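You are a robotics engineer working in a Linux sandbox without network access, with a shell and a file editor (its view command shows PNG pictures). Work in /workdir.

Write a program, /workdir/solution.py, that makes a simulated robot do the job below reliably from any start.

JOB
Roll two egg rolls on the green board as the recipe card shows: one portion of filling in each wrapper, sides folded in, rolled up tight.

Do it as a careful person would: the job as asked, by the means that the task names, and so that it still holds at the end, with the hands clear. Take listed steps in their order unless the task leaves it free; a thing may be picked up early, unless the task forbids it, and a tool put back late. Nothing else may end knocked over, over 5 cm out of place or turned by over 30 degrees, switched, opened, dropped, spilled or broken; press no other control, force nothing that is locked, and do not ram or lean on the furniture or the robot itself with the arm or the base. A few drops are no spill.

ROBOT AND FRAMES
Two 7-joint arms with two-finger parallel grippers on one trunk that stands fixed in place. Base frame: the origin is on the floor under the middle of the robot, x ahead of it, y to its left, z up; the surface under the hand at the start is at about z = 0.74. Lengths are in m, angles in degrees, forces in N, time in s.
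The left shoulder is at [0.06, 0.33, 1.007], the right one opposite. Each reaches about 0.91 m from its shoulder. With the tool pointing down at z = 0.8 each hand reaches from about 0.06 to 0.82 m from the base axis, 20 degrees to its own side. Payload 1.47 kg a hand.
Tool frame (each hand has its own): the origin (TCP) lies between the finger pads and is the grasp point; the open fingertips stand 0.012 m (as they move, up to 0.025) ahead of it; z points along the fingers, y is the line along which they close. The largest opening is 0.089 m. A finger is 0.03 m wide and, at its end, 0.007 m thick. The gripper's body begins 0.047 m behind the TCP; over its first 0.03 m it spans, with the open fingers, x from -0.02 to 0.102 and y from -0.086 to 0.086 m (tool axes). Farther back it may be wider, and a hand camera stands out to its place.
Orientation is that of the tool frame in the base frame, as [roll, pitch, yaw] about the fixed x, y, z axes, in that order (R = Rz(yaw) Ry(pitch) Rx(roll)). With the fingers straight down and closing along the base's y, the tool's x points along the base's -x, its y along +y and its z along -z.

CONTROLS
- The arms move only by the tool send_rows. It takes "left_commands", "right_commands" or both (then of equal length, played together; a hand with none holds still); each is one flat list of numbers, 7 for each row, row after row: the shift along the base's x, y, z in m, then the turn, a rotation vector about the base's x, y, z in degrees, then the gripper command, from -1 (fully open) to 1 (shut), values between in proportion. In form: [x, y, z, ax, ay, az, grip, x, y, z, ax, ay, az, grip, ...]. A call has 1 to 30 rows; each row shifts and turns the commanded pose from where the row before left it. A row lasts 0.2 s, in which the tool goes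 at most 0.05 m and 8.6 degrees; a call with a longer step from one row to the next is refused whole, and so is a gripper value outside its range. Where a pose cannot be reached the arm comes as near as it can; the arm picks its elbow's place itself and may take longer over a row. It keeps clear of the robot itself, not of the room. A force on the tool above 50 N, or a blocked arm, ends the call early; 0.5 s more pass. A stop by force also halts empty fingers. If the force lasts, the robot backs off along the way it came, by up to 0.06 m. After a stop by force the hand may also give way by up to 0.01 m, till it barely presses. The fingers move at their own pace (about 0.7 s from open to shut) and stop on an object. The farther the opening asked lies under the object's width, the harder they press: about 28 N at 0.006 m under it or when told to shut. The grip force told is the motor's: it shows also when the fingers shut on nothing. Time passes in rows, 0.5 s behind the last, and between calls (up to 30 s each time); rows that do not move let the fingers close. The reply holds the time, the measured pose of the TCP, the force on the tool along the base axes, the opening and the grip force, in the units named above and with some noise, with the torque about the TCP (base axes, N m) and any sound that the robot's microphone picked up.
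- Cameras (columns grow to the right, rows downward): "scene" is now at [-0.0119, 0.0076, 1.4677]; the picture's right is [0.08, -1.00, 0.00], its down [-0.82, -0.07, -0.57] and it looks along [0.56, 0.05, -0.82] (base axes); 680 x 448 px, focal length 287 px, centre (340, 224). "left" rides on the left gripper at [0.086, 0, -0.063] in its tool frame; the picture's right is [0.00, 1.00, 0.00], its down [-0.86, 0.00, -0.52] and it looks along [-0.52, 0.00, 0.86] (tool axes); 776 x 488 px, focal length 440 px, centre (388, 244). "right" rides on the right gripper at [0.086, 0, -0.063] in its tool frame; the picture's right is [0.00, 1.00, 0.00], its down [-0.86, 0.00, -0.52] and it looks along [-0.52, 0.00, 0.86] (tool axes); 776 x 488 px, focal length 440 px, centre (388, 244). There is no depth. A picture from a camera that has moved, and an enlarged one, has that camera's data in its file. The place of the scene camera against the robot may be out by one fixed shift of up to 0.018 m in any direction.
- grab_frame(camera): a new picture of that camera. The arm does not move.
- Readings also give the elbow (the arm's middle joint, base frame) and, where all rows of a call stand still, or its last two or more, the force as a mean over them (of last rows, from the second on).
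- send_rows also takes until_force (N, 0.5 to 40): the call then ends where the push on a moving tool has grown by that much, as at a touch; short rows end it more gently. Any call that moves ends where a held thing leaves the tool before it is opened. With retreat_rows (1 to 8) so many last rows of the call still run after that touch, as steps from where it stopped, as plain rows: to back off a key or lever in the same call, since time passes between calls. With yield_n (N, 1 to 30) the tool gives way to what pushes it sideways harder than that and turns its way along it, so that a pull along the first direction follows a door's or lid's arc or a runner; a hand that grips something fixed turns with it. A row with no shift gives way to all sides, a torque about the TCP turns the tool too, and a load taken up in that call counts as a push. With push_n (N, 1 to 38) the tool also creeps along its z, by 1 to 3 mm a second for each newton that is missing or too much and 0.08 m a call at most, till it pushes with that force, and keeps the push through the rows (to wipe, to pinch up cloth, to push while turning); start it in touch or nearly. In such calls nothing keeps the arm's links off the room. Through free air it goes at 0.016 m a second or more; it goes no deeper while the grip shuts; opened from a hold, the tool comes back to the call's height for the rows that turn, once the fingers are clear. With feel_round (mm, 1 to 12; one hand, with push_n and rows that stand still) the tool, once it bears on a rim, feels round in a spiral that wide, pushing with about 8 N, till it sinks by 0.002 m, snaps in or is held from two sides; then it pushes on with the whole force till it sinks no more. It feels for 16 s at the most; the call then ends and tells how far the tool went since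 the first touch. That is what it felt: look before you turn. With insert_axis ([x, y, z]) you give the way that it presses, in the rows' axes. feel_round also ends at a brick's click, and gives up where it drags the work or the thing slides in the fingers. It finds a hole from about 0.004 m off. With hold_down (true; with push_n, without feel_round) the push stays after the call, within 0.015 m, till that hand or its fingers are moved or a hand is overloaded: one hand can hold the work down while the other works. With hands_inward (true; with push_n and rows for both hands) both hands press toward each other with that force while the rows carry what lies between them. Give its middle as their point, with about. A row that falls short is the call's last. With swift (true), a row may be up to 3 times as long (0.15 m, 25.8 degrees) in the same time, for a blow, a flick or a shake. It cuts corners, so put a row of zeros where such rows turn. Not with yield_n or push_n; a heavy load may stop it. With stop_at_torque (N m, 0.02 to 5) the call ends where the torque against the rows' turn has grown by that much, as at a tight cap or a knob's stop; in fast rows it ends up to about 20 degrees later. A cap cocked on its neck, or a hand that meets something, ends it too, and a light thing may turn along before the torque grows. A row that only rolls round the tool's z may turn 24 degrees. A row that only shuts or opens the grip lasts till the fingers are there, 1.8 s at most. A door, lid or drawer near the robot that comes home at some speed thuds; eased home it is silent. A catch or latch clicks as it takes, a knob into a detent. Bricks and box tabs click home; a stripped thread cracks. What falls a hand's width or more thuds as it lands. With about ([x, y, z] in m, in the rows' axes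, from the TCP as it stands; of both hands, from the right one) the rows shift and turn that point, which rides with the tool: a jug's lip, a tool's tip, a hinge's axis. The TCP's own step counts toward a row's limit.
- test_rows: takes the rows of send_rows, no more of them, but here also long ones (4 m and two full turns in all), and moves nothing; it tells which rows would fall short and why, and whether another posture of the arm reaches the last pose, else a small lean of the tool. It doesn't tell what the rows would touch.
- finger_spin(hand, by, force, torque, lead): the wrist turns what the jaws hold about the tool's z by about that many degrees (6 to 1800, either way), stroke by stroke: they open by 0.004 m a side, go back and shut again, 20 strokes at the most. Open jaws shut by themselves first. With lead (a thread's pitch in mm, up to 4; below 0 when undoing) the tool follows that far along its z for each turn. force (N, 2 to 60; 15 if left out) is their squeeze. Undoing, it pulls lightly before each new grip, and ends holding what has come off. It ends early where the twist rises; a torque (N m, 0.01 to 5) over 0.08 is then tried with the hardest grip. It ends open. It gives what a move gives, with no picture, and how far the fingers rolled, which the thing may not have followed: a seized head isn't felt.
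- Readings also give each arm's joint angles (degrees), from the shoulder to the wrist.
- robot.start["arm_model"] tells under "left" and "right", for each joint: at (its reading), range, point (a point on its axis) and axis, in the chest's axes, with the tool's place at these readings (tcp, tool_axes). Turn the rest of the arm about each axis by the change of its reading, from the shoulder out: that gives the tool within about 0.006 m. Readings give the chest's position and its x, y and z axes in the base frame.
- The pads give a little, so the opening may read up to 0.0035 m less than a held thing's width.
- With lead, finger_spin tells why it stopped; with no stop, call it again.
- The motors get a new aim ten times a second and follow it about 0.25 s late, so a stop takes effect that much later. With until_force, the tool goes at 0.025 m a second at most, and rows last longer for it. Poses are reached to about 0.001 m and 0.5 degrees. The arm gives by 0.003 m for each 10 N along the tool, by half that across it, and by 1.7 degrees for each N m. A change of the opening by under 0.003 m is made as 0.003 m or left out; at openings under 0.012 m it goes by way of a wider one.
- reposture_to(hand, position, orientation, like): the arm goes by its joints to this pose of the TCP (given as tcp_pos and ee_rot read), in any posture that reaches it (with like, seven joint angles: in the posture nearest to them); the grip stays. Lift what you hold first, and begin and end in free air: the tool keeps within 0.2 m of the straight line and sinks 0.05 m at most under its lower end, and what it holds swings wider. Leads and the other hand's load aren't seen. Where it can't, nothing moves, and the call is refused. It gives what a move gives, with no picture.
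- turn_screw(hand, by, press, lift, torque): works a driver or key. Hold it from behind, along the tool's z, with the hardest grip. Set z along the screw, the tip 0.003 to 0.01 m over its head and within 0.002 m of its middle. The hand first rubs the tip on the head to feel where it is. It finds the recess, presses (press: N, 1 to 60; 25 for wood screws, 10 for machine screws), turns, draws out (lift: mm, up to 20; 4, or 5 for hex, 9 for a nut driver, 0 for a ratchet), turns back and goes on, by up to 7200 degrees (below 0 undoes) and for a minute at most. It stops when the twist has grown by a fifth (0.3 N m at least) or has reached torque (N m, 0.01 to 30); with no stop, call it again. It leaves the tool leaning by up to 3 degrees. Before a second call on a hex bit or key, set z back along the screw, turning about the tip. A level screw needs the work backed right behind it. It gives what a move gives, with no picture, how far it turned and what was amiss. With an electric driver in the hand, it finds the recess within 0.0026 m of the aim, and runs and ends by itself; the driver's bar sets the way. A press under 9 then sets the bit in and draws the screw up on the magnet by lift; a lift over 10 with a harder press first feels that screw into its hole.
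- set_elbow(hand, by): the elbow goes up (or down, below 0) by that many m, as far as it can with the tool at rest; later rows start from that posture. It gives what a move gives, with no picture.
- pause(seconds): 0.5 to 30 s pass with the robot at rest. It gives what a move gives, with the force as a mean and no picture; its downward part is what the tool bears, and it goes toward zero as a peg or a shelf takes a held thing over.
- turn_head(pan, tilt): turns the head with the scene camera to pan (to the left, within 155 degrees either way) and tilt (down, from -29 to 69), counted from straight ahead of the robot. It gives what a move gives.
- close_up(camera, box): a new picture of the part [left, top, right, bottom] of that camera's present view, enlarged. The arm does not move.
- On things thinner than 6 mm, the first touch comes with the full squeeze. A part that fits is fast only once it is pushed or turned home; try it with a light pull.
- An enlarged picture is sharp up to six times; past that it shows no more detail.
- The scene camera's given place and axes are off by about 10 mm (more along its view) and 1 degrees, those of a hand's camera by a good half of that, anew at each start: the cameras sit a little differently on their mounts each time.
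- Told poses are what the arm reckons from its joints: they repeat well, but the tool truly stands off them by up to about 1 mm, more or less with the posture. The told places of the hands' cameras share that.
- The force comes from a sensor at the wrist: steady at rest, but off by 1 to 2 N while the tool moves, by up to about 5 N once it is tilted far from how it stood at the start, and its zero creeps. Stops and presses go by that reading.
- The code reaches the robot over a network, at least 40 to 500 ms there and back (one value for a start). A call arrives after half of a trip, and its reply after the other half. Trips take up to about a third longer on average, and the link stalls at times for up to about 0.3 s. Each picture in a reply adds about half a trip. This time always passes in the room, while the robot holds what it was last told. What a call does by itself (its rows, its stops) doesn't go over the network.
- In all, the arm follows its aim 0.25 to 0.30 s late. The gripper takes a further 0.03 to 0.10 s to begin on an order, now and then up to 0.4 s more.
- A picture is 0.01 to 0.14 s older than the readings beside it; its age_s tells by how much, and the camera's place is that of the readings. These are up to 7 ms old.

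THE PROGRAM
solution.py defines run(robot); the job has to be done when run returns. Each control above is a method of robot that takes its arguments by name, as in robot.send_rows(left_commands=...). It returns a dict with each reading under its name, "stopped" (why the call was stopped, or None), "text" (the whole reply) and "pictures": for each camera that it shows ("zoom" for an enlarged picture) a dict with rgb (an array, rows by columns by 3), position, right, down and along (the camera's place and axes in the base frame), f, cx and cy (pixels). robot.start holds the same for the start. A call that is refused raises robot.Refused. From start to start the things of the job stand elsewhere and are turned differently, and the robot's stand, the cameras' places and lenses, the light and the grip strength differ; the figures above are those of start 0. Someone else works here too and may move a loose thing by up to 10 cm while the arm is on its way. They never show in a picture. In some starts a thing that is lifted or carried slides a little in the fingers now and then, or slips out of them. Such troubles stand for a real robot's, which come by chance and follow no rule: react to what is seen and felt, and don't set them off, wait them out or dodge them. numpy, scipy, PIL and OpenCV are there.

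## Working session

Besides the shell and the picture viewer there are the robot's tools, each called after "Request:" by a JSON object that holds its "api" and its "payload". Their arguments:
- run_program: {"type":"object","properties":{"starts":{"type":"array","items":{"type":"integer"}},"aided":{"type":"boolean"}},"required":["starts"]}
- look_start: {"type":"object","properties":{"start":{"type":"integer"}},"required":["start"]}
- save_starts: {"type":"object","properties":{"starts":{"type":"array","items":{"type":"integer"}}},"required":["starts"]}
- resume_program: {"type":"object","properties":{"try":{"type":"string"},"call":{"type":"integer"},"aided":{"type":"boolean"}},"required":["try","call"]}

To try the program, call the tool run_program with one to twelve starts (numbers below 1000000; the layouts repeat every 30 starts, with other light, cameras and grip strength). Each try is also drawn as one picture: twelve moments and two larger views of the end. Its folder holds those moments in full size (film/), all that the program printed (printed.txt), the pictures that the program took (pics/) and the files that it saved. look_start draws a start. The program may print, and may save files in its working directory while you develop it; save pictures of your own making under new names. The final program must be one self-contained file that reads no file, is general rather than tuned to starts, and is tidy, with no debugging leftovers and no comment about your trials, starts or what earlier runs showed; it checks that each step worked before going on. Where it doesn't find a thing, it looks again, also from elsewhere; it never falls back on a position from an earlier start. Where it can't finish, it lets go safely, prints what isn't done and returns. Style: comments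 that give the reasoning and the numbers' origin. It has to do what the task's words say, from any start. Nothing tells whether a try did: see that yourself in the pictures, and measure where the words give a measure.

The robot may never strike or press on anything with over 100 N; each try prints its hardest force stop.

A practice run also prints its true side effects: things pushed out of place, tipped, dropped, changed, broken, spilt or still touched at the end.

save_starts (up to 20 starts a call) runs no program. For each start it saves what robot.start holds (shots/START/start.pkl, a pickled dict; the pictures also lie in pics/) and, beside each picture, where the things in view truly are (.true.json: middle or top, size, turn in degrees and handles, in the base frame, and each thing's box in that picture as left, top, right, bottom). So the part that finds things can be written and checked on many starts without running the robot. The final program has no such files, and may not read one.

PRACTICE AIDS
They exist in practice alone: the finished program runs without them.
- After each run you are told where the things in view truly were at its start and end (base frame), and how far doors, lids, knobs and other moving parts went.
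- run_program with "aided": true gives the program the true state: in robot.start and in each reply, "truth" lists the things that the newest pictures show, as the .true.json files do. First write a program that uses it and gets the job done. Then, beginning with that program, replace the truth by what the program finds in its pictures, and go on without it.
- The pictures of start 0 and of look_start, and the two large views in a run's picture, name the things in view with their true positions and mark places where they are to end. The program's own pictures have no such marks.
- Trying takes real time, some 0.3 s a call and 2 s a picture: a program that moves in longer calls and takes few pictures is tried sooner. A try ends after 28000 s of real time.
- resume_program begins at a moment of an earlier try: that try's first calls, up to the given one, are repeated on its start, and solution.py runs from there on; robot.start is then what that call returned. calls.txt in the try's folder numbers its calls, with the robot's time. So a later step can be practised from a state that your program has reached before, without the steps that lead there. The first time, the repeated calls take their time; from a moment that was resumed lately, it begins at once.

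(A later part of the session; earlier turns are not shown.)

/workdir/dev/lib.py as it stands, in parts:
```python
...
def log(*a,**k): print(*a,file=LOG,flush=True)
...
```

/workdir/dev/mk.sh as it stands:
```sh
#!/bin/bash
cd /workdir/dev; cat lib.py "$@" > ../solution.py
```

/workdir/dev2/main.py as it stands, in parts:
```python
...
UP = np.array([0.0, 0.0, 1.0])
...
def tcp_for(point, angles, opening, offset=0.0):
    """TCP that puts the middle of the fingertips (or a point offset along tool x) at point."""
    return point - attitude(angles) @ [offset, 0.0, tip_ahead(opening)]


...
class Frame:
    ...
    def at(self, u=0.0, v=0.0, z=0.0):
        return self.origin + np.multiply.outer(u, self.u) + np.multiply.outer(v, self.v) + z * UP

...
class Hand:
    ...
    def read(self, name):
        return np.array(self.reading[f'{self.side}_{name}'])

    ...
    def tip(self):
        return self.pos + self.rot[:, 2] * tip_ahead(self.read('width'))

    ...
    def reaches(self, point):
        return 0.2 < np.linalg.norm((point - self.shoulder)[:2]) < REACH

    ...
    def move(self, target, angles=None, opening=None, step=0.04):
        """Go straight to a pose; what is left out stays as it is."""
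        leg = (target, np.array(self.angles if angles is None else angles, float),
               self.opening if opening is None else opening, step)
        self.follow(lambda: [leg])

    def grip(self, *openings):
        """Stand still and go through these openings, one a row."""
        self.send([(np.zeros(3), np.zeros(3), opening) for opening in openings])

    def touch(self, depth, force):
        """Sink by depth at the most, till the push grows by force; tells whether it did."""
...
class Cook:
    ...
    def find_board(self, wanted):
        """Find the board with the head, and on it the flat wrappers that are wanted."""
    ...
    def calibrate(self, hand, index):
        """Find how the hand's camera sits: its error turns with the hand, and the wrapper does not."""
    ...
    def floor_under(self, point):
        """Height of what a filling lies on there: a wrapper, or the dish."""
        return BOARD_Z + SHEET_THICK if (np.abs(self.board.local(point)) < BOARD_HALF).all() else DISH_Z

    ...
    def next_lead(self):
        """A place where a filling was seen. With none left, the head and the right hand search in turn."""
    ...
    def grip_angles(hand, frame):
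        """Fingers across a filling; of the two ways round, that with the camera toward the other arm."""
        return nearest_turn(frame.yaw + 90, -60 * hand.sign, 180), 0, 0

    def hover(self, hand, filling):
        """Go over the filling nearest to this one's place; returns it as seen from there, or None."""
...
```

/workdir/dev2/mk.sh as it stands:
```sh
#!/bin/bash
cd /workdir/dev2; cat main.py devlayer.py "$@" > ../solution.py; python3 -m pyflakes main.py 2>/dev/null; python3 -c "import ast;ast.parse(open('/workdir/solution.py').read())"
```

Request:
{"api": "run_program", "payload": {"starts": [224,223,194,185,180,155], "aided": true}}

```text
start 224: the program ran to its end; ended at 377 s after 254 calls; force stops 0; side effects: portion0 broken; picture: runs/092_start224/film.png
truly, at the start (base frame, m): square wrapper middle [0.422, 0.339, 0.753], its own corners [[0.308, 0.44, 0.753], [0.322, 0.225, 0.753], [0.536, 0.239, 0.753], [0.523, 0.453, 0.753]], 100% lying open; square wrapper middle [0.438, 0.09, 0.753], its own corners [[0.324, 0.19, 0.753], [0.338, -0.024, 0.753], [0.552, -0.011, 0.753], [0.539, 0.204, 0.753]], 100% lying open; pork filling portion middle [0.487, -0.207, 0.756], turned -59.0 degrees; pork filling portion middle [0.547, -0.17, 0.756], turned -59.0 degrees; square filling dish middle [0.517, -0.188, 0.746], turned -59.0 degrees; green rolling board middle [0.43, 0.215, 0.746], turned -86.0 degrees; recipe card middle [0.74, 0.281, 0.873], turned -94.0 degrees; mini egg roll middle [0.39, -0.46, 0.757], turned 0.0 degrees; mini egg roll middle [0.51, -0.46, 0.757], turned 0.0 degrees
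truly, at the end (base frame, m): square wrapper middle [0.422, 0.339, 0.753], its own corners [[0.308, 0.44, 0.753], [0.322, 0.225, 0.753], [0.536, 0.239, 0.753], [0.523, 0.453, 0.753]], 100% lying open; square wrapper middle [0.438, 0.09, 0.753], its own corners [[0.324, 0.19, 0.753], [0.338, -0.024, 0.753], [0.552, -0.011, 0.753], [0.539, 0.204, 0.753]], 100% lying open; pork filling portion middle [0.489, -0.206, 0.756], turned -58.0 degrees; pork filling portion middle [0.547, -0.169, 0.756], turned -58.0 degrees; mini egg roll middle [0.39, -0.512, 0.757], turned 0.0 degrees; mini egg roll middle [0.39, -0.564, 0.757], turned 0.0 degrees; mini egg roll middle [0.39, -0.46, 0.757], turned 0.0 degrees; mini egg roll middle [0.39, -0.616, 0.757], turned 0.0 degrees; small baking sheet middle [0.45, -0.538, 0.745], turned -90.0 degrees; mini egg roll middle [0.51, -0.512, 0.757], turned 0.0 degrees; mini egg roll middle [0.51, -0.564, 0.757], turned 0.0 degrees; mini egg roll middle [0.51, -0.46, 0.757], turned 0.0 degrees; mini egg roll middle [0.51, -0.616, 0.757], turned 0.0 degrees; green rolling board middle [0.43, 0.215, 0.746], turned -86.0 degrees

start 223: the program ran to its end; ended at 272 s after 151 calls; force stops 0; side effects: none; picture: runs/092_start223/film.png
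truly, at the start (base frame, m): square wrapper middle [0.377, 0.298, 0.753], its own corners [[0.253, 0.386, 0.753], [0.29, 0.174, 0.753], [0.501, 0.211, 0.753], [0.465, 0.422, 0.753]], 100% lying open; square wrapper middle [0.42, 0.052, 0.753], its own corners [[0.296, 0.139, 0.753], [0.332, -0.072, 0.753], [0.544, -0.036, 0.753], [0.507, 0.176, 0.753]], 100% lying open; pork filling portion middle [0.419, -0.268, 0.756], turned -100.0 degrees; pork filling portion middle [0.488, -0.28, 0.756], turned -100.0 degrees; green rolling board middle [0.399, 0.175, 0.746], turned -80.0 degrees; recipe card middle [0.705, 0.061, 0.873], turned -90.0 degrees; square filling dish middle [0.454, -0.274, 0.746], turned -100.0 degrees
truly, at the end (base frame, m): square wrapper middle [0.377, 0.298, 0.753], its own corners [[0.253, 0.386, 0.753], [0.29, 0.174, 0.753], [0.501, 0.211, 0.753], [0.465, 0.422, 0.753]], 100% lying open; square wrapper middle [0.42, 0.052, 0.753], its own corners [[0.296, 0.139, 0.753], [0.332, -0.072, 0.753], [0.544, -0.036, 0.753], [0.507, 0.176, 0.753]], 100% lying open; pork filling portion middle [0.419, -0.268, 0.756], turned -97.0 degrees; pork filling portion middle [0.486, -0.279, 0.756], turned -99.0 degrees; mini egg roll middle [0.34, -0.51, 0.757], turned 0.0 degrees; mini egg roll middle [0.34, -0.562, 0.757], turned 0.0 degrees; mini egg roll middle [0.34, -0.614, 0.757], turned 0.0 degrees; mini egg roll middle [0.34, -0.666, 0.757], turned 0.0 degrees; small baking sheet middle [0.4, -0.588, 0.745], turned -90.0 degrees; mini egg roll middle [0.46, -0.51, 0.757], turned 0.0 degrees; mini egg roll middle [0.46, -0.562, 0.757], turned 0.0 degrees; mini egg roll middle [0.46, -0.614, 0.757], turned 0.0 degrees; mini egg roll middle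 [0.46, -0.666, 0.757], turned 0.0 degrees; rack leg middle [0.33, -0.8, 0.783], turned -90.0 degrees; rack leg middle [0.33, -0.84, 0.783], turned -90.0 degrees; square filling dish middle [0.454, -0.274, 0.746], turned -100.0 degrees

start 194: the program ran to its end; ended at 333 s after 224 calls; force stops 0; side effects: none; picture: runs/092_start194/film.png
truly, at the start (base frame, m): square wrapper middle [0.422, 0.339, 0.753], its own corners [[0.308, 0.44, 0.753], [0.322, 0.225, 0.753], [0.536, 0.239, 0.753], [0.523, 0.453, 0.753]], 100% lying open; square wrapper middle [0.438, 0.09, 0.753], its own corners [[0.324, 0.19, 0.753], [0.338, -0.024, 0.753], [0.552, -0.011, 0.753], [0.539, 0.204, 0.753]], 100% lying open; pork filling portion middle [0.487, -0.207, 0.756], turned -59.0 degrees; pork filling portion middle [0.547, -0.17, 0.756], turned -59.0 degrees; green rolling board middle [0.43, 0.215, 0.746], turned -86.0 degrees; square filling dish middle [0.517, -0.188, 0.746], turned -59.0 degrees; recipe card middle [0.74, 0.281, 0.873], turned -94.0 degrees
truly, at the end (base frame, m): square wrapper middle [0.422, 0.339, 0.753], its own corners [[0.308, 0.44, 0.753], [0.322, 0.225, 0.753], [0.536, 0.239, 0.753], [0.523, 0.453, 0.753]], 100% lying open; square wrapper middle [0.438, 0.09, 0.753], its own corners [[0.324, 0.19, 0.753], [0.338, -0.024, 0.753], [0.552, -0.011, 0.753], [0.539, 0.204, 0.753]], 100% lying open; pork filling portion middle [0.488, -0.205, 0.756], turned -56.0 degrees; pork filling portion middle [0.549, -0.171, 0.756], turned -58.0 degrees; mini egg roll middle [0.39, -0.512, 0.757], turned 0.0 degrees; mini egg roll middle [0.39, -0.564, 0.757], turned 0.0 degrees; mini egg roll middle [0.39, -0.46,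 0.757], turned 0.0 degrees; mini egg roll middle [0.39, -0.616, 0.757], turned 0.0 degrees; small baking sheet middle [0.45, -0.538, 0.745], turned -90.0 degrees; mini egg roll middle [0.51, -0.512, 0.757], turned 0.0 degrees; mini egg roll middle [0.51, -0.564, 0.757], turned 0.0 degrees; mini egg roll middle [0.51, -0.46, 0.757], turned 0.0 degrees; mini egg roll middle [0.51, -0.616, 0.757], turned 0.0 degrees; leg block middle [0.38, -0.81, 0.75], turned -90.0 degrees; green rolling board middle [0.43, 0.215, 0.746], turned -86.0 degrees

start 185: the program ran to its end; ended at 411 s after 309 calls; force stops 0; side effects: portion1 broken; picture: runs/092_start185/film.png
truly, at the start (base frame, m): square wrapper middle [0.566, 0.349, 0.753], its own corners [[0.462, 0.459, 0.753], [0.456, 0.244, 0.753], [0.671, 0.238, 0.753], [0.677, 0.453, 0.753]], 100% lying open; square wrapper middle [0.559, 0.099, 0.753], its own corners [[0.455, 0.209, 0.753], [0.448, -0.005, 0.753], [0.663, -0.012, 0.753], [0.67, 0.203, 0.753]], 100% lying open; pork filling portion middle [0.538, -0.166, 0.756], turned -112.0 degrees; pork filling portion middle [0.603, -0.191, 0.756], turned -112.0 degrees; square filling dish middle [0.57, -0.178, 0.746], turned -112.0 degrees; green rolling board middle [0.563, 0.224, 0.746], turned -92.0 degrees; mini egg roll middle [0.54, -0.46, 0.757], turned 0.0 degrees
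truly, at the end (base frame, m): square wrapper middle [0.566, 0.349, 0.753], its own corners [[0.462, 0.459, 0.753], [0.456, 0.244, 0.753], [0.671, 0.238, 0.753], [0.677, 0.453, 0.753]], 100% lying open; square wrapper middle [0.559, 0.099, 0.753], its own corners [[0.455, 0.209, 0.753], [0.448, -0.005, 0.753], [0.663, -0.012, 0.753], [0.67, 0.203, 0.753]], 100% lying open; pork filling portion middle [0.538, -0.165, 0.756], turned -110.0 degrees; pork filling portion middle [0.602, -0.191, 0.756], turned -109.0 degrees; mini egg roll middle [0.54, -0.512, 0.757], turned 0.0 degrees; mini egg roll middle [0.54, -0.564, 0.757], turned 0.0 degrees; mini egg roll middle [0.54, -0.46, 0.757], turned 0.0 degrees; mini egg roll middle [0.54, -0.616, 0.757], turned 0.0 degrees; small baking sheet middle [0.6, -0.538, 0.745], turned -90.0 degrees

start 180: the program ran to its end; ended at 535 s after 384 calls; force stops 0; side effects: portion1 broken; picture: runs/092_start180/film.png
truly, at the start (base frame, m): square wrapper middle [0.513, 0.282, 0.753], its own corners [[0.416, 0.399, 0.753], [0.396, 0.185, 0.753], [0.61, 0.165, 0.753], [0.63, 0.379, 0.753]], 100% lying open; square wrapper middle [0.489, 0.033, 0.753], its own corners [[0.392, 0.15, 0.753], [0.372, -0.064, 0.753], [0.586, -0.084, 0.753], [0.606, 0.13, 0.753]], 100% lying open; pork filling portion middle [0.545, -0.25, 0.756], turned -67.0 degrees; pork filling portion middle [0.609, -0.223, 0.756], turned -67.0 degrees; green rolling board middle [0.501, 0.157, 0.746], turned -95.0 degrees; square filling dish middle [0.577, -0.236, 0.746], turned -67.0 degrees; mini egg roll middle [0.44, -0.51, 0.757], turned 0.0 degrees; mini egg roll middle [0.56, -0.51, 0.757], turned 0.0 degrees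; recipe card middle [0.799, 0.079, 0.873], turned -89.0 degrees; mini egg roll middle [0.44, -0.562, 0.757], turned 0.0 degrees; mini egg roll middle [0.56, -0.562, 0.757], turned 0.0 degrees; small baking sheet middle [0.5, -0.588, 0.745], turned -90.0 degrees; mini egg roll middle [0.44, -0.614, 0.757], turned 0.0 degrees
truly, at the end (base frame, m): square wrapper middle [0.513, 0.282, 0.753], its own corners [[0.416, 0.399, 0.753], [0.396, 0.185, 0.753], [0.61, 0.165, 0.753], [0.63, 0.379, 0.753]], 100% lying open; square wrapper middle [0.489, 0.033, 0.753], its own corners [[0.392, 0.15, 0.753], [0.372, -0.064, 0.753], [0.586, -0.084, 0.753], [0.606, 0.13, 0.753]], 100% lying open; pork filling portion middle [0.545, -0.249, 0.756], turned -66.0 degrees; pork filling portion middle [0.61, -0.22, 0.756], turned -65.0 degrees; mini egg roll middle [0.44, -0.51, 0.757], turned 0.0 degrees; mini egg roll middle [0.44, -0.562, 0.757], turned 0.0 degrees; mini egg roll middle [0.44, -0.614, 0.757], turned 0.0 degrees; mini egg roll middle [0.44, -0.666, 0.757], turned 0.0 degrees; small baking sheet middle [0.5, -0.588, 0.745], turned -90.0 degrees; mini egg roll middle [0.56, -0.51, 0.757], turned 0.0 degrees; mini egg roll middle [0.56, -0.562, 0.757], turned 0.0 degrees; rack leg middle [0.43, -0.8, 0.783], turned -90.0 degrees; mini egg roll middle [0.56, -0.614, 0.757], turned 0.0 degrees; mini egg roll middle [0.56, -0.666, 0.757], turned 0.0 degrees; rack leg middle [0.43, -0.84, 0.783], turned -90.0 degrees

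start 155: the program ran to its end; ended at 534 s after 362 calls; force stops 0; side effects: portion0 broken; portion1 broken; picture: runs/092_start155/film.png
truly, at the start (base frame, m): square wrapper middle [0.566, 0.349, 0.753], its own corners [[0.462, 0.46, 0.753], [0.456, 0.245, 0.753], [0.671, 0.238, 0.753], [0.677, 0.453, 0.753]], 100% lying open; square wrapper middle [0.559, 0.099, 0.753], its own corners [[0.455, 0.21, 0.753], [0.448, -0.005, 0.753], [0.663, -0.011, 0.753], [0.67, 0.203, 0.753]], 100% lying open; pork filling portion middle [0.538, -0.165, 0.756], turned -112.0 degrees; pork filling portion middle [0.603, -0.191, 0.756], turned -112.0 degrees; square filling dish middle [0.571, -0.178, 0.746], turned -112.0 degrees; green rolling board middle [0.563, 0.224, 0.746], turned -92.0 degrees
truly, at the end (base frame, m): square wrapper middle [0.566, 0.349, 0.753], its own corners [[0.462, 0.46, 0.753], [0.456, 0.245, 0.753], [0.671, 0.238, 0.753], [0.677, 0.453, 0.753]], 100% lying open; square wrapper middle [0.559, 0.099, 0.753], its own corners [[0.455, 0.21, 0.753], [0.448, -0.005, 0.753], [0.663, -0.011, 0.753], [0.67, 0.203, 0.753]], 100% lying open; pork filling portion middle [0.537, -0.166, 0.756], turned -109.0 degrees; pork filling portion middle [0.603, -0.192, 0.756], turned -110.0 degrees; mini egg roll middle [0.54, -0.512, 0.757], turned 0.0 degrees; mini egg roll middle [0.54, -0.564, 0.757], turned 0.0 degrees; mini egg roll middle [0.54, -0.46, 0.757], turned 0.0 degrees; mini egg roll middle [0.54, -0.616, 0.757], turned 0.0 degrees; small baking sheet middle [0.6, -0.538, 0.745], turned -90.0 degrees
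```

```bash
cd /workdir/runs; for d in 092_*; do echo "== $d"; grep '^GRIP' $d/log.txt | cut -c6-200; done
```

```text
== 092_start155
A 0.0267:0.0260/2.2
B 0.0267:0.0260/1.8
C 0.0281:0.0289/0.4 0.0274:0.0232/15.3 SPIKE>0.0276/0.1
G (0.0268/0.1 Fz0.1) 0.0267:0.0272/0.4 (0.0260/0.1 Fz1.7) 0.0260:0.0264/1.3
A 0.0267:0.0268/0.4 0.0260:0.0260/0.1 0.0253:0.0253/0.8
B 0.0267:0.0272/0.1 0.0260:0.0260/0.1 0.0253:0.0253/1.1
C 0.0281:0.0272/0.0 0.0274:0.0272/0.0 0.0267:0.0264/0.1 0.0260:0.0264/0.0 0.0253:0.0256/0.4 0.0246:0.0249/0.8
G (0.0268/0.0 Fz-0.1) 0.0267:0.0268/0.0 (0.0260/0.0 Fz0.2) 0.0260:0.0260/0.2 (0.0249/0.0 Fz1.0) 0.0253:0.0256/0.5 (0.0243/0.1 Fz1.4) 0.0246:0.0253/1.3
A 0.0267:0.0264/0.0 0.0260:0.0264/0.1 0.0253:0.0253/0.3 0.0246:0.0249/0.0 0.0239:0.0239/0.8
B 0.0267:0.0268/0.1 0.0260:0.0260/0.1 0.0253:0.0253/0.4 0.0246:0.0253/0.2 0.0239:0.0220/19.9 SPIKE>0.0239/0.1
C 0.0281:0.0276/0.9
G (0.0272/0.0 Fz2.4) 0.0267:0.0268/1.9
A 0.0267:0.0260/1.8
B 0.0267:0.0264/1.3
C 0.0281:0.0279/1.0
G (0.0264/0.0 Fz2.7) 0.0267:0.0272/1.9
A 0.0267:0.0268/1.0
B 0.0267:0.0264/0.0 0.0260:0.0264/0.0 0.0253:0.0256/0.7
C 0.0281:0.0279/0.0 0.0274:0.0272/0.1 0.0267:0.0272/0.1 0.0260:0.0260/0.1 0.0253:0.0253/0.7
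G (0.0268/0.0 Fz-0.4) 0.0267:0.0268/0.1 (0.0260/0.0 Fz0.2) 0.0260:0.0260/0.3 (0.0253/0.0 Fz1.2) 0.0253:0.0253/0.9
A 0.0267:0.0268/0.1 0.0260:0.0260/0.7
B 0.0267:0.0264/0.1 0.0260:0.0264/0.1 0.0253:0.0256/0.4 0.0246:0.0249/0.8
C 0.0281:0.0276/0.1 0.0274:0.0276/0.0 0.0267:0.0268/0.1 0.0260:0.0260/0.1 0.0253:0.0260/0.3 0.0246:0.0224/0.1 0.0239:0.0243/0.0 0.0232:0.0236/0.5 0.0225:0.0228/0.6 0.0218:0.0224/1.4
G (0.0268/0.0 Fz-0.1) 0.0267:0.0268/0.1 (0.0256/0.0 Fz0.0) 0.0260:0.0256/0.2 (0.0256/0.1 Fz-0.1) 0.0253:0.0256/0.0 (0.0249/0.0 Fz-0.3) 0.0246:0.0249/0.2 (0.0236/0.0 Fz-0.1) 0.0239:0.0239/0.1 (0.0
A 0.0267:0.0268/0.0 0.0260:0.0260/0.0 0.0253:0.0256/0.1 0.0246:0.0253/0.1 0.0239:0.0239/0.2 0.0232:0.0232/0.4 0.0225:0.0192/17.8 SPIKE>0.0224/0.0
B 0.0267:0.0264/0.0 0.0260:0.0264/0.1 0.0253:0.0253/0.1 0.0246:0.0243/0.0 0.0239:0.0243/0.0 0.0232:0.0232/0.1 0.0225:0.0224/0.4 0.0218:0.0220/0.3 0.0211:0.0217/0.9
C 0.0281:0.0276/0.0 0.0274:0.0276/0.0 0.0267:0.0268/0.1 0.0260:0.0256/0.0 0.0253:0.0256/0.1 0.0246:0.0249/0.1 0.0239:0.0236/0.1 0.0232:0.0228/0.4 0.0225:0.0232/0.2 0.0218:0.0220/0.1 0.0211:0.0217
G (0.0268/0.0 Fz-0.3) 0.0267:0.0268/0.1 (0.0260/0.0 Fz0.0) 0.0260:0.0260/0.0 (0.0249/0.1 Fz0.1) 0.0253:0.0249/0.1 (0.0249/0.1 Fz0.1) 0.0246:0.0249/0.1 (0.0239/0.2 Fz-0.2) 0.0239:0.0239/0.1 (0.022
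A 0.0267:0.0272/0.2 0.0260:0.0256/0.1 0.0253:0.0253/0.1 0.0246:0.0243/0.1 0.0239:0.0236/0.1 0.0232:0.0236/0.1 0.0225:0.0220/0.0 0.0218:0.0220/0.4 0.0211:0.0217/0.8
B 0.0267:0.0264/0.0 0.0260:0.0256/0.1 0.0253:0.0256/0.2 0.0246:0.0243/0.1 0.0239:0.0236/0.1 0.0232:0.0236/0.0 0.0225:0.0224/0.1 0.0218:0.0220/0.3 0.0211:0.0213/1.2
== 092_start180
A 0.0267:0.0273/1.1
B 0.0267:0.0269/0.7
C 0.0281:0.0289/0.2 0.0274:0.0265/2.4
G (0.0269/0.0 Fz0.3) 0.0267:0.0363/0.1 (0.0257/0.0 Fz11.1) 0.0260:0.0273/4.0
A 0.0267:0.0246/4.0
B 0.0267:0.0273/0.1 0.0260:0.0265/0.2 0.0253:0.0242/2.0
C 0.0281:0.0277/0.1 0.0274:0.0277/0.1 0.0267:0.0269/0.0 0.0260:0.0261/0.3 0.0253:0.0257/1.5
G (0.0269/0.1 Fz0.1) 0.0267:0.0269/0.1 (0.0257/0.0 Fz1.0) 0.0260:0.0261/0.7
A 0.0267:0.0265/0.5 0.0260:0.0265/0.1 0.0253:0.0257/0.5 0.0246:0.0250/1.1
B 0.0267:0.0265/0.3 0.0260:0.0265/0.7
C 0.0281:0.0281/0.0 0.0274:0.0281/0.1 0.0267:0.0269/0.1 0.0260:0.0261/0.3 0.0253:0.0257/0.6 0.0246:0.0250/0.9
G (0.0265/0.0 Fz0.2) 0.0267:0.0265/0.5 (0.0265/0.1 Fz0.6) 0.0260:0.0265/0.6 (0.0257/0.0 Fz0.6) 0.0253:0.0254/1.1
A 0.0267:0.0265/0.4 0.0260:0.0265/0.0 0.0253:0.0254/0.5 0.0246:0.0250/0.8
B 0.0267:0.0265/0.0 0.0260:0.0265/0.0 0.0253:0.0257/0.4 0.0246:0.0250/0.3 0.0239:0.0246/0.6 0.0232:0.0238/1.6
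C 0.0281:0.0285/0.1 0.0274:0.0277/0.0 0.0267:0.0265/0.1 0.0260:0.0257/0.3 0.0253:0.0257/0.0 0.0246:0.0250/0.3 0.0239:0.0246/0.7
G (0.0265/0.0 Fz-0.1) 0.0267:0.0265/0.1 (0.0265/0.0 Fz0.0) 0.0260:0.0265/0.1 (0.0254/0.0 Fz0.6) 0.0253:0.0257/0.2 (0.0246/0.1 Fz1.3) 0.0246:0.0250/0.7
A 0.0267:0.0269/1.0
B 0.0267:0.0269/0.8
C 0.0281:0.0277/0.3 0.0274:0.0277/0.0 0.0267:0.0273/0.4 0.0260:0.0265/0.9
G (0.0265/0.0 Fz2.0) 0.0267:0.0269/0.9
C 0.0281:0.0281/0.3 0.0274:0.0277/0.8
G (0.0269/0.2 Fz1.6) 0.0267:0.0273/1.0
A 0.0267:0.0273/0.5 0.0260:0.0265/1.2
B 0.0267:0.0273/0.6 0.0260:0.0265/1.1
C 0.0281:0.0277/0.7
G (0.0269/0.1 Fz2.1) 0.0267:0.0277/2.3
A 0.0267:0.0269/1.2
B 0.0267:0.0273/0.9
C 0.0281:0.0285/0.1 0.0274:0.0277/0.4 0.0267:0.0273/1.2
G (0.0265/0.1 Fz2.8) 0.0267:0.0273/1.3
A 0.0267:0.0261/10.2 SPIKE>0.0269/0.0
B 0.0267:0.0273/0.1 0.0260:0.0265/0.1 0.0253:0.0257/1.1
C 0.0281:0.0285/0.2 0.0274:0.0277/0.1 0.0267:0.0269/0.4 0.0260:0.0261/0.5 0.0253:0.0254/0.0 0.0246:0.0250/0.0 0.0239:0.0242/1.3
G (0.0265/0.0 Fz0.0) 0.0267:0.0265/0.0 (0.0265/0.1 Fz0.0) 0.0260:0.0265/0.0 (0.0254/0.0 Fz-0.2) 0.0253:0.0254/0.1 (0.0246/0.0 Fz1.0) 0.0246:0.0250/1.1
A 0.0267:0.0269/0.2 0.0260:0.0257/0.1 0.0253:0.0254/0.3 0.0246:0.0246/0.1 0.0239:0.0242/0.8
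B 0.0267:0.0269/0.1 0.0260:0.0261/0.0 0.0253:0.0254/0.2 0.0246:0.0246/0.9
C 0.0281:0.0281/0.1 0.0274:0.0269/0.1 0.0267:0.0269/0.1 0.0260:0.0261/0.0 0.0253:0.0254/0.3 0.0246:0.0246/0.7
G (0.0265/0.0 Fz-0.2) 0.0267:0.0265/0.1 (0.0265/0.0 Fz-0.2) 0.0260:0.0265/0.0 (0.0254/0.1 Fz-0.1) 0.0253:0.0254/0.1 (0.0246/0.1 Fz0.9) 0.0246:0.0250/1.6
A 0.0267:0.0265/0.1 0.0260:0.0261/0.0 0.0253:0.0257/0.0 0.0246:0.0250/0.7
B 0.0267:0.0269/0.0 0.0260:0.0257/0.1 0.0253:0.0257/0.2 0.0246:0.0250/0.6 0.0239:0.0242/0.4 0.0232:0.0238/0.9
== 092_start185
A 0.0267:0.0273/1.0
B 0.0267:0.0267/0.0 0.0260:0.0264/1.0
C 0.0281:0.0279/0.1 0.0274:0.0273/0.2 0.0267:0.0273/0.1 0.0260:0.0264/0.6 0.0253:0.0255/0.7
G (0.0267/0.1 Fz0.3) 0.0267:0.0273/0.2 (0.0261/0.1 Fz0.9) 0.0260:0.0264/1.0
A 0.0267:0.0267/0.5 0.0260:0.0261/0.1 0.0253:0.0255/1.2
B 0.0267:0.0264/0.4 0.0260:0.0264/0.2 0.0253:0.0240/2.1
C 0.0281:0.0276/0.0 0.0274:0.0276/0.1 0.0267:0.0267/0.4 0.0260:0.0261/0.5 0.0253:0.0255/1.1
G (0.0264/0.2 Fz1.4) 0.0267:0.0267/1.0
A 0.0267:0.0273/0.5 0.0260:0.0264/0.7
B 0.0267:0.0267/0.1 0.0260:0.0261/1.0
C 0.0281:0.0279/0.0 0.0274:0.0273/0.5 0.0267:0.0273/0.1 0.0260:0.0264/0.7
G (0.0267/0.2 Fz0.5) 0.0267:0.0267/0.5 (0.0261/0.0 Fz2.2) 0.0260:0.0264/1.3
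A 0.0267:0.0264/0.4 0.0260:0.0264/0.3 0.0253:0.0255/1.0
B 0.0267:0.0267/0.7
C 0.0281:0.0273/0.1 0.0274:0.0273/0.1 0.0267:0.0273/0.0 0.0260:0.0264/0.3 0.0253:0.0261/1.3
G (0.0264/0.0 Fz1.7) 0.0267:0.0267/1.5
A 0.0267:0.0264/1.1
B 0.0267:0.0273/0.1 0.0260:0.0264/0.8
C 0.0281:0.0285/0.1 0.0274:0.0273/0.1 0.0267:0.0264/0.9
G (0.0267/0.0 Fz0.8) 0.0267:0.0273/0.1 (0.0261/0.0 Fz2.7) 0.0260:0.0264/1.4
C 0.0281:0.0288/0.6 0.0274:0.0264/2.5
G (0.0264/0.0 Fz6.1) 0.0267:0.0276/2.2
A 0.0267:0.0267/1.1
B 0.0267:0.0267/1.5
C 0.0281:0.0279/0.7
G (0.0267/0.0 Fz2.7) 0.0267:0.0267/1.8
A 0.0267:0.0261/1.9
B 0.0267:0.0273/0.7
C 0.0281:0.0285/0.6 0.0274:0.0276/0.9
G (0.0267/0.1 Fz0.1) 0.0267:0.0273/0.5 (0.0261/0.1 Fz11.0) 0.0260:0.0276/3.4
A 0.0267:0.0261/1.8
B 0.0267:0.0261/7.5 SPIKE>0.0267/0.0
C 0.0281:0.0276/0.1 0.0274:0.0276/0.1 0.0267:0.0267/0.0 0.0260:0.0261/0.1 0.0253:0.0255/0.9
G (0.0273/0.1 Fz0.1) 0.0267:0.0273/0.1 (0.0261/0.0 Fz1.0) 0.0260:0.0264/1.4
A 0.0267:0.0273/0.0 0.0260:0.0264/0.1 0.0253:0.0255/1.1
B 0.0267:0.0267/0.0 0.0260:0.0261/0.8
C 0.0281:0.0279/0.0 0.0274:0.0279/0.1 0.0267:0.0267/0.1 0.0260:0.0261/0.8
G (0.0264/0.1 Fz0.5) 0.0267:0.0267/0.4 (0.0255/0.1 Fz1.2) 0.0260:0.0264/1.7
A 0.0267:0.0273/0.5 0.0260:0.0264/0.3 0.0253:0.0216/15.3 SPIKE>0.0255/0.0
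== 092_start194
A 0.0267:0.0280/1.9
B 0.0267:0.0273/0.0 0.0260:0.0262/1.2
C 0.0281:0.0276/0.0 0.0274:0.0280/0.8
G (0.0262/0.1 Fz3.2) 0.0267:0.0273/2.0
A 0.0267:0.0269/0.8
B 0.0267:0.0273/1.3
C 0.0281:0.0280/0.1 0.0274:0.0273/0.3 0.0267:0.0273/0.8
G (0.0262/0.0 Fz3.4) 0.0267:0.0269/0.5 (0.0255/0.1 Fz2.7) 0.0260:0.0262/1.5
A 0.0267:0.0269/0.8
B 0.0267:0.0262/0.0 0.0260:0.0262/0.0 0.0253:0.0241/2.3
C 0.0281:0.0280/0.3 0.0274:0.0273/0.3 0.0267:0.0276/0.8
G (0.0262/0.8 Fz3.1) 0.0267:0.0269/1.1
A 0.0267:0.0269/0.8
B 0.0267:0.0269/0.8
C 0.0281:0.0280/1.1
G (0.0269/0.1 Fz1.1) 0.0267:0.0273/0.6 (0.0259/0.1 Fz0.8) 0.0260:0.0262/0.9
A 0.0267:0.0273/0.3 0.0260:0.0262/1.0
B 0.0267:0.0273/0.9
C 0.0281:0.0280/0.1 0.0274:0.0280/0.0 0.0267:0.0273/0.2 0.0260:0.0262/0.6 0.0253:0.0259/1.3
G (0.0262/0.0 Fz2.0) 0.0267:0.0269/0.9
C 0.0281:0.0280/0.1 0.0274:0.0276/0.5 0.0267:0.0269/1.6
G (0.0269/0.0 Fz1.8) 0.0267:0.0276/1.6
A 0.0267:0.0248/15.8 SPIKE>0.0273/0.1
B 0.0267:0.0269/0.4 0.0260:0.0262/1.3
C 0.0281:0.0280/0.1 0.0274:0.0273/0.1 0.0267:0.0269/0.7
G (0.0262/0.1 Fz1.4) 0.0267:0.0273/0.8
A 0.0267:0.0273/0.8
B 0.0267:0.0273/0.3 0.0260:0.0269/0.3 0.0253:0.0259/1.3
C 0.0281:0.0280/0.5 0.0274:0.0273/0.8
G (0.0269/0.1 Fz0.9) 0.0267:0.0273/1.0
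A 0.0267:0.0262/6.3 SPIKE>0.0269/0.2
== 092_start223
A 0.0267:0.0268/1.3
B 0.0267:0.0272/0.8
C 0.0281:0.0284/0.1 0.0274:0.0276/1.1
G (0.0272/0.0 Fz-0.5) 0.0267:0.0280/0.1 (0.0260/0.1 Fz2.5) 0.0260:0.0268/2.3
A 0.0267:0.0272/7.0 SPIKE>0.0272/0.8
B 0.0267:0.0216/10.7 SPIKE>0.0272/0.4
C 0.0281:0.0288/1.1
G (0.0264/0.0 Fz2.4) 0.0267:0.0272/1.9
A 0.0267:0.0272/1.3
B 0.0267:0.0272/1.5
C 0.0281:0.0284/0.3 0.0274:0.0276/0.5 0.0267:0.0272/0.9
G (0.0272/0.0 Fz1.7) 0.0267:0.0276/1.3
A 0.0267:0.0272/1.1
B 0.0267:0.0272/0.1 0.0260:0.0268/0.9
C 0.0281:0.0284/0.1 0.0274:0.0276/0.6 0.0267:0.0272/1.0
G (0.0268/0.1 Fz1.7) 0.0267:0.0276/1.2
A 0.0267:0.0256/14.5 SPIKE>0.0268/0.2
B 0.0267:0.0268/0.4 0.0260:0.0264/0.9
C 0.0281:0.0280/0.0 0.0274:0.0272/0.8
G (0.0272/0.0 Fz0.2) 0.0267:0.0272/0.2 (0.0264/0.0 Fz0.0) 0.0260:0.0260/0.8
A 0.0267:0.0272/0.4 0.0260:0.0252/12.4 SPIKE>0.0264/0.7
== 092_start224
A 0.0267:0.0257/13.5 SPIKE>0.0267/0.0
B 0.0267:0.0273/0.4 0.0260:0.0264/0.5 0.0253:0.0257/0.6 0.0246:0.0251/1.8
C 0.0281:0.0279/0.1 0.0274:0.0273/0.8
G (0.0264/0.1 Fz1.3) 0.0267:0.0267/1.0
A 0.0267:0.0267/0.5 0.0260:0.0223/15.7 SPIKE>0.0264/0.0
C 0.0281:0.0279/0.2 0.0274:0.0279/0.0 0.0267:0.0295/0.1 0.0260:0.0264/0.0 0.0253:0.0257/1.4
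G (0.0264/0.0 Fz1.6) 0.0267:0.0267/1.2
A 0.0267:0.0267/0.0 0.0260:0.0260/0.1 0.0253:0.0257/1.1
B 0.0267:0.0267/0.1 0.0260:0.0260/0.5 0.0253:0.0257/0.7
C 0.0281:0.0279/0.0 0.0274:0.0267/0.1 0.0267:0.0267/0.1 0.0260:0.0260/0.0 0.0253:0.0257/0.5 0.0246:0.0248/0.6 0.0239:0.0245/1.4
G (0.0267/0.2 Fz0.4) 0.0267:0.0267/0.4 (0.0260/0.0 Fz0.9) 0.0260:0.0260/0.2 (0.0248/0.0 Fz1.7) 0.0253:0.0257/2.4
A 0.0267:0.0264/0.0 0.0260:0.0267/0.4 0.0253:0.0257/0.9
B 0.0267:0.0267/0.4 0.0260:0.0260/0.3 0.0253:0.0251/0.4 0.0246:0.0248/1.7
C 0.0281:0.0276/0.1 0.0274:0.0276/0.0 0.0267:0.0267/0.3 0.0260:0.0260/0.3 0.0253:0.0251/0.9
G (0.0267/0.0 Fz0.1) 0.0267:0.0267/0.1 (0.0257/0.0 Fz1.1) 0.0260:0.0264/1.1
A 0.0267:0.0267/0.0 0.0260:0.0260/0.5 0.0253:0.0257/1.1
B 0.0267:0.0264/0.3 0.0260:0.0264/0.5 0.0253:0.0239/0.0 0.0246:0.0248/1.1
C 0.0281:0.0273/0.1 0.0274:0.0273/0.2 0.0267:0.0264/0.0 0.0260:0.0264/0.0 0.0253:0.0257/0.0 0.0246:0.0248/0.8
G (0.0267/0.0 Fz0.4) 0.0267:0.0267/0.0 (0.0257/0.0 Fz0.5) 0.0260:0.0260/0.5 (0.0248/0.0 Fz1.6) 0.0253:0.0251/0.9
A 0.0267:0.0264/0.1 0.0260:0.0260/0.1 0.0253:0.0251/0.4 0.0246:0.0248/0.4 0.0239:0.0245/0.9
B 0.0267:0.0264/0.1 0.0260:0.0264/0.0 0.0253:0.0257/0.1 0.0246:0.0248/0.8
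C 0.0281:0.0276/0.0 0.0274:0.0276/0.0 0.0267:0.0267/0.1 0.0260:0.0260/0.1 0.0253:0.0251/0.4 0.0246:0.0232/15.9 SPIKE>0.0248/0.1
G (0.0267/0.1 Fz0.1) 0.0267:0.0267/0.1 (0.0257/0.1 Fz0.5) 0.0260:0.0257/0.7
A 0.0267:0.0264/0.0 0.0260:0.0260/0.1 0.0253:0.0251/0.2 0.0246:0.0251/0.5 0.0239:0.0211/18.9 SPIKE>0.0245/0.1
```

```bash
cd /workdir/dev2; cat > x_grip2.py <<'E'
class X(DevCook):
    def work(s):
        s.find_board([0, 1]); hand = s.hands[1]; s.calibrate(hand, 0)
        rng = np.random.default_rng(int(abs(s.board.origin[0]) * 1e6))
        rd = lambda: '%.4f/%.1f' % (hand.read('width'), hand.read('grasp_force'))
        for n in range(2):
            filling = None
            while filling is None:
                lead = s.next_lead()
                if not hand.reaches(lead.origin): continue
                filling = s.hover(hand, lead)
            s.placed[n] = filling
            floor, angles = s.floor_under(filling.origin), s.grip_angles(hand, filling)
            hand.move(tcp_for(filling.at(z=0.025), angles, 0.048), angles, 0.048)
            if hand.touch(hand.tip[2] - floor - 0.004, 1.5): hand.move(hand.pos + 0.002 * UP)
            home = hand.pos; last = 0
            for rep in range(12):
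                kind = 'HIJ'[(rep + n) % 3]
                a = np.array(angles) + [rng.uniform(-2, 2), 0, 0]
                du = rng.uniform(-0.002, 0.002)
                hand.move(home + filling.u * du + filling.v * rng.uniform(-0.015, 0.015), a, 0.044)
                low = hand.pos
                out = ['d%.1f' % (1000 * (du - last))]; last = du
                hand.grip(0.04, 0.036)
                o = 0.0267
                for _ in range(6):
                    if kind == 'H': hand.grip(o + 0.0062, o + 0.0031)
                    elif kind == 'I': hand.grip(o + 0.0062, o + 0.0031, o + 0.0031, o + 0.0062)
                    else: hand.grip(o + 0.0062)
                    hand.move(low + 0.02 * UP, step=0.01)
                    hand.grip(o)
                    f0 = hand.read('contact_force')[2]
                    st = hand.touch(0.02, 4)
                    out.append('| %.4f: %s z%.1f Fz%.1f %s' % (o, 'STOP' if st else '', 1000 * (hand.tip[2] - floor), hand.read('contact_force')[2] - f0, rd()))
                    stuck = st and hand.tip[2] > floor + 0.009
                    if not stuck and hand.read('grasp_force') > 0.65: break
                    o += 0.0007 if stuck else -0.001
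                    if stuck: hand.grip(0.038); hand.move(low)
                log('GRIP', kind, *out)
                hand.grip(0.036, 0.044)
            hand.move(hand.pos + .06 * UP)
COOK = X
E
./mk.sh x_grip2.py
```

```text
(no output)
```

Request:
{"api": "run_program", "payload": {"starts": [224,223,185,180], "aided": true}}

```text
start 224: the program ran to its end; ended at 1155 s after 776 calls; force stops 0; side effects: none; picture: runs/093_start224/film.png
truly, at the start (base frame, m): square wrapper middle [0.422, 0.339, 0.753], its own corners [[0.308, 0.44, 0.753], [0.322, 0.225, 0.753], [0.536, 0.239, 0.753], [0.523, 0.453, 0.753]], 100% lying open; square wrapper middle [0.438, 0.09, 0.753], its own corners [[0.324, 0.19, 0.753], [0.338, -0.024, 0.753], [0.552, -0.011, 0.753], [0.539, 0.204, 0.753]], 100% lying open; pork filling portion middle [0.487, -0.207, 0.756], turned -59.0 degrees; pork filling portion middle [0.547, -0.17, 0.756], turned -59.0 degrees; square filling dish middle [0.517, -0.188, 0.746], turned -59.0 degrees; green rolling board middle [0.43, 0.215, 0.746], turned -86.0 degrees; recipe card middle [0.74, 0.281, 0.873], turned -94.0 degrees; mini egg roll middle [0.39, -0.46, 0.757], turned 0.0 degrees; mini egg roll middle [0.51, -0.46, 0.757], turned 0.0 degrees
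truly, at the end (base frame, m): square wrapper middle [0.422, 0.339, 0.753], its own corners [[0.308, 0.44, 0.753], [0.322, 0.225, 0.753], [0.536, 0.239, 0.753], [0.523, 0.453, 0.753]], 100% lying open; square wrapper middle [0.438, 0.09, 0.753], its own corners [[0.324, 0.19, 0.753], [0.338, -0.024, 0.753], [0.552, -0.011, 0.753], [0.539, 0.204, 0.753]], 100% lying open; pork filling portion middle [0.489, -0.209, 0.756], turned -57.0 degrees; pork filling portion middle [0.551, -0.169, 0.757], turned -58.0 degrees; mini egg roll middle [0.39, -0.616, 0.757], turned 0.0 degrees; small baking sheet middle [0.45, -0.538, 0.745], turned -90.0 degrees; mini egg roll middle [0.51, -0.512, 0.757], turned 0.0 degrees; mini egg roll middle [0.51, -0.564, 0.757], turned 0.0 degrees; mini egg roll middle [0.51, -0.46, 0.757], turned 0.0 degrees; mini egg roll middle [0.51, -0.616, 0.757], turned 0.0 degrees; green rolling board middle [0.43, 0.215, 0.746], turned -86.0 degrees

start 223: the program ran to its end; ended at 1427 s after 790 calls; force stops 0; side effects: none; picture: runs/093_start223/film.png
truly, at the start (base frame, m): square wrapper middle [0.377, 0.298, 0.753], its own corners [[0.253, 0.386, 0.753], [0.29, 0.174, 0.753], [0.501, 0.211, 0.753], [0.465, 0.422, 0.753]], 100% lying open; square wrapper middle [0.42, 0.052, 0.753], its own corners [[0.296, 0.139, 0.753], [0.332, -0.072, 0.753], [0.544, -0.036, 0.753], [0.507, 0.176, 0.753]], 100% lying open; pork filling portion middle [0.419, -0.268, 0.756], turned -100.0 degrees; pork filling portion middle [0.488, -0.28, 0.756], turned -100.0 degrees; green rolling board middle [0.399, 0.175, 0.746], turned -80.0 degrees; recipe card middle [0.705, 0.061, 0.873], turned -90.0 degrees; square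 filling dish middle [0.454, -0.274, 0.746], turned -100.0 degrees
truly, at the end (base frame, m): square wrapper middle [0.377, 0.298, 0.753], its own corners [[0.253, 0.386, 0.753], [0.29, 0.174, 0.753], [0.501, 0.211, 0.753], [0.465, 0.422, 0.753]], 100% lying open; square wrapper middle [0.42, 0.052, 0.753], its own corners [[0.296, 0.139, 0.753], [0.332, -0.072, 0.753], [0.544, -0.036, 0.753], [0.507, 0.176, 0.753]], 100% lying open; pork filling portion middle [0.422, -0.271, 0.757], turned -100.0 degrees; pork filling portion middle [0.489, -0.281, 0.756], turned -99.0 degrees; mini egg roll middle [0.34, -0.51, 0.757], turned 0.0 degrees; mini egg roll middle [0.34, -0.562, 0.757], turned 0.0 degrees; mini egg roll middle [0.34, -0.614, 0.757], turned 0.0 degrees; mini egg roll middle [0.34, -0.666, 0.757], turned 0.0 degrees; small baking sheet middle [0.4, -0.588, 0.745], turned -90.0 degrees; mini egg roll middle [0.46, -0.51, 0.757], turned 0.0 degrees; mini egg roll middle [0.46, -0.562, 0.757], turned 0.0 degrees; mini egg roll middle [0.46, -0.614, 0.757], turned 0.0 degrees; mini egg roll middle [0.46, -0.666, 0.757], turned 0.0 degrees; rack leg middle [0.33, -0.8, 0.783], turned -90.0 degrees; rack leg middle [0.33, -0.84, 0.783], turned -90.0 degrees; square filling dish middle [0.454, -0.274, 0.746], turned -100.0 degrees

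start 185: the program ran to its end; ended at 1125 s after 816 calls; force stops 0; side effects: none; picture: runs/093_start185/film.png
truly, at the start (base frame, m): square wrapper middle [0.566, 0.349, 0.753], its own corners [[0.462, 0.459, 0.753], [0.456, 0.244, 0.753], [0.671, 0.238, 0.753], [0.677, 0.453, 0.753]], 100% lying open; square wrapper middle [0.559, 0.099, 0.753], its own corners [[0.455, 0.209, 0.753], [0.448, -0.005, 0.753], [0.663, -0.012, 0.753], [0.67, 0.203, 0.753]], 100% lying open; pork filling portion middle [0.538, -0.166, 0.756], turned -112.0 degrees; pork filling portion middle [0.603, -0.191, 0.756], turned -112.0 degrees; square filling dish middle [0.57, -0.178, 0.746], turned -112.0 degrees; green rolling board middle [0.563, 0.224, 0.746], turned -92.0 degrees; mini egg roll middle [0.54, -0.46, 0.757], turned 0.0 degrees
truly, at the end (base frame, m): square wrapper middle [0.566, 0.349, 0.753], its own corners [[0.462, 0.459, 0.753], [0.456, 0.244, 0.753], [0.671, 0.238, 0.753], [0.677, 0.453, 0.753]], 100% lying open; square wrapper middle [0.559, 0.099, 0.753], its own corners [[0.455, 0.209, 0.753], [0.448, -0.005, 0.753], [0.663, -0.012, 0.753], [0.67, 0.203, 0.753]], 100% lying open; pork filling portion middle [0.538, -0.165, 0.757], turned -111.0 degrees; pork filling portion middle [0.603, -0.192, 0.757], turned -110.0 degrees; mini egg roll middle [0.54, -0.512, 0.757], turned 0.0 degrees; mini egg roll middle [0.54, -0.564, 0.757], turned 0.0 degrees; mini egg roll middle [0.54, -0.46, 0.757], turned 0.0 degrees; mini egg roll middle [0.54, -0.616, 0.757], turned 0.0 degrees; small baking sheet middle [0.6, -0.538, 0.745], turned -90.0 degrees

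start 180: the program ran to its end; ended at 1021 s after 734 calls; force stops 0; side effects: none; picture: runs/093_start180/film.png
truly, at the start (base frame, m): square wrapper middle [0.513, 0.282, 0.753], its own corners [[0.416, 0.399, 0.753], [0.396, 0.185, 0.753], [0.61, 0.165, 0.753], [0.63, 0.379, 0.753]], 100% lying open; square wrapper middle [0.489, 0.033, 0.753], its own corners [[0.392, 0.15, 0.753], [0.372, -0.064, 0.753], [0.586, -0.084, 0.753], [0.606, 0.13, 0.753]], 100% lying open; pork filling portion middle [0.545, -0.25, 0.756], turned -67.0 degrees; pork filling portion middle [0.609, -0.223, 0.756], turned -67.0 degrees; green rolling board middle [0.501, 0.157, 0.746], turned -95.0 degrees; square filling dish middle [0.577, -0.236, 0.746], turned -67.0 degrees; mini egg roll middle [0.44, -0.51, 0.757], turned 0.0 degrees; mini egg roll middle [0.56, -0.51, 0.757], turned 0.0 degrees; recipe card middle [0.799, 0.079, 0.873], turned -89.0 degrees; mini egg roll middle [0.44, -0.562, 0.757], turned 0.0 degrees; mini egg roll middle [0.56, -0.562, 0.757], turned 0.0 degrees; small baking sheet middle [0.5, -0.588, 0.745], turned -90.0 degrees; mini egg roll middle [0.44, -0.614, 0.757], turned 0.0 degrees
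truly, at the end (base frame, m): square wrapper middle [0.513, 0.282, 0.753], its own corners [[0.416, 0.399, 0.753], [0.396, 0.185, 0.753], [0.61, 0.165, 0.753], [0.63, 0.379, 0.753]], 100% lying open; square wrapper middle [0.489, 0.033, 0.753], its own corners [[0.392, 0.15, 0.753], [0.372, -0.064, 0.753], [0.586, -0.084, 0.753], [0.606, 0.13, 0.753]], 100% lying open; pork filling portion middle [0.546, -0.245, 0.757], turned -64.0 degrees; pork filling portion middle [0.608, -0.217, 0.756], turned -68.0 degrees; mini egg roll middle [0.44, -0.51, 0.757], turned 0.0 degrees; mini egg roll middle [0.44, -0.562, 0.757], turned 0.0 degrees; mini egg roll middle [0.44, -0.614, 0.757], turned 0.0 degrees; mini egg roll middle [0.44, -0.666, 0.757], turned 0.0 degrees; small baking sheet middle [0.5, -0.588, 0.745], turned -90.0 degrees; mini egg roll middle [0.56, -0.51, 0.757], turned 0.0 degrees; mini egg roll middle [0.56, -0.562, 0.757], turned 0.0 degrees; rack leg middle [0.43, -0.8, 0.783], turned -90.0 degrees; mini egg roll middle [0.56, -0.614, 0.757], turned 0.0 degrees; mini egg roll middle [0.56, -0.666, 0.757], turned 0.0 degrees; rack leg middle [0.43, -0.84, 0.783], turned -90.0 degrees
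```

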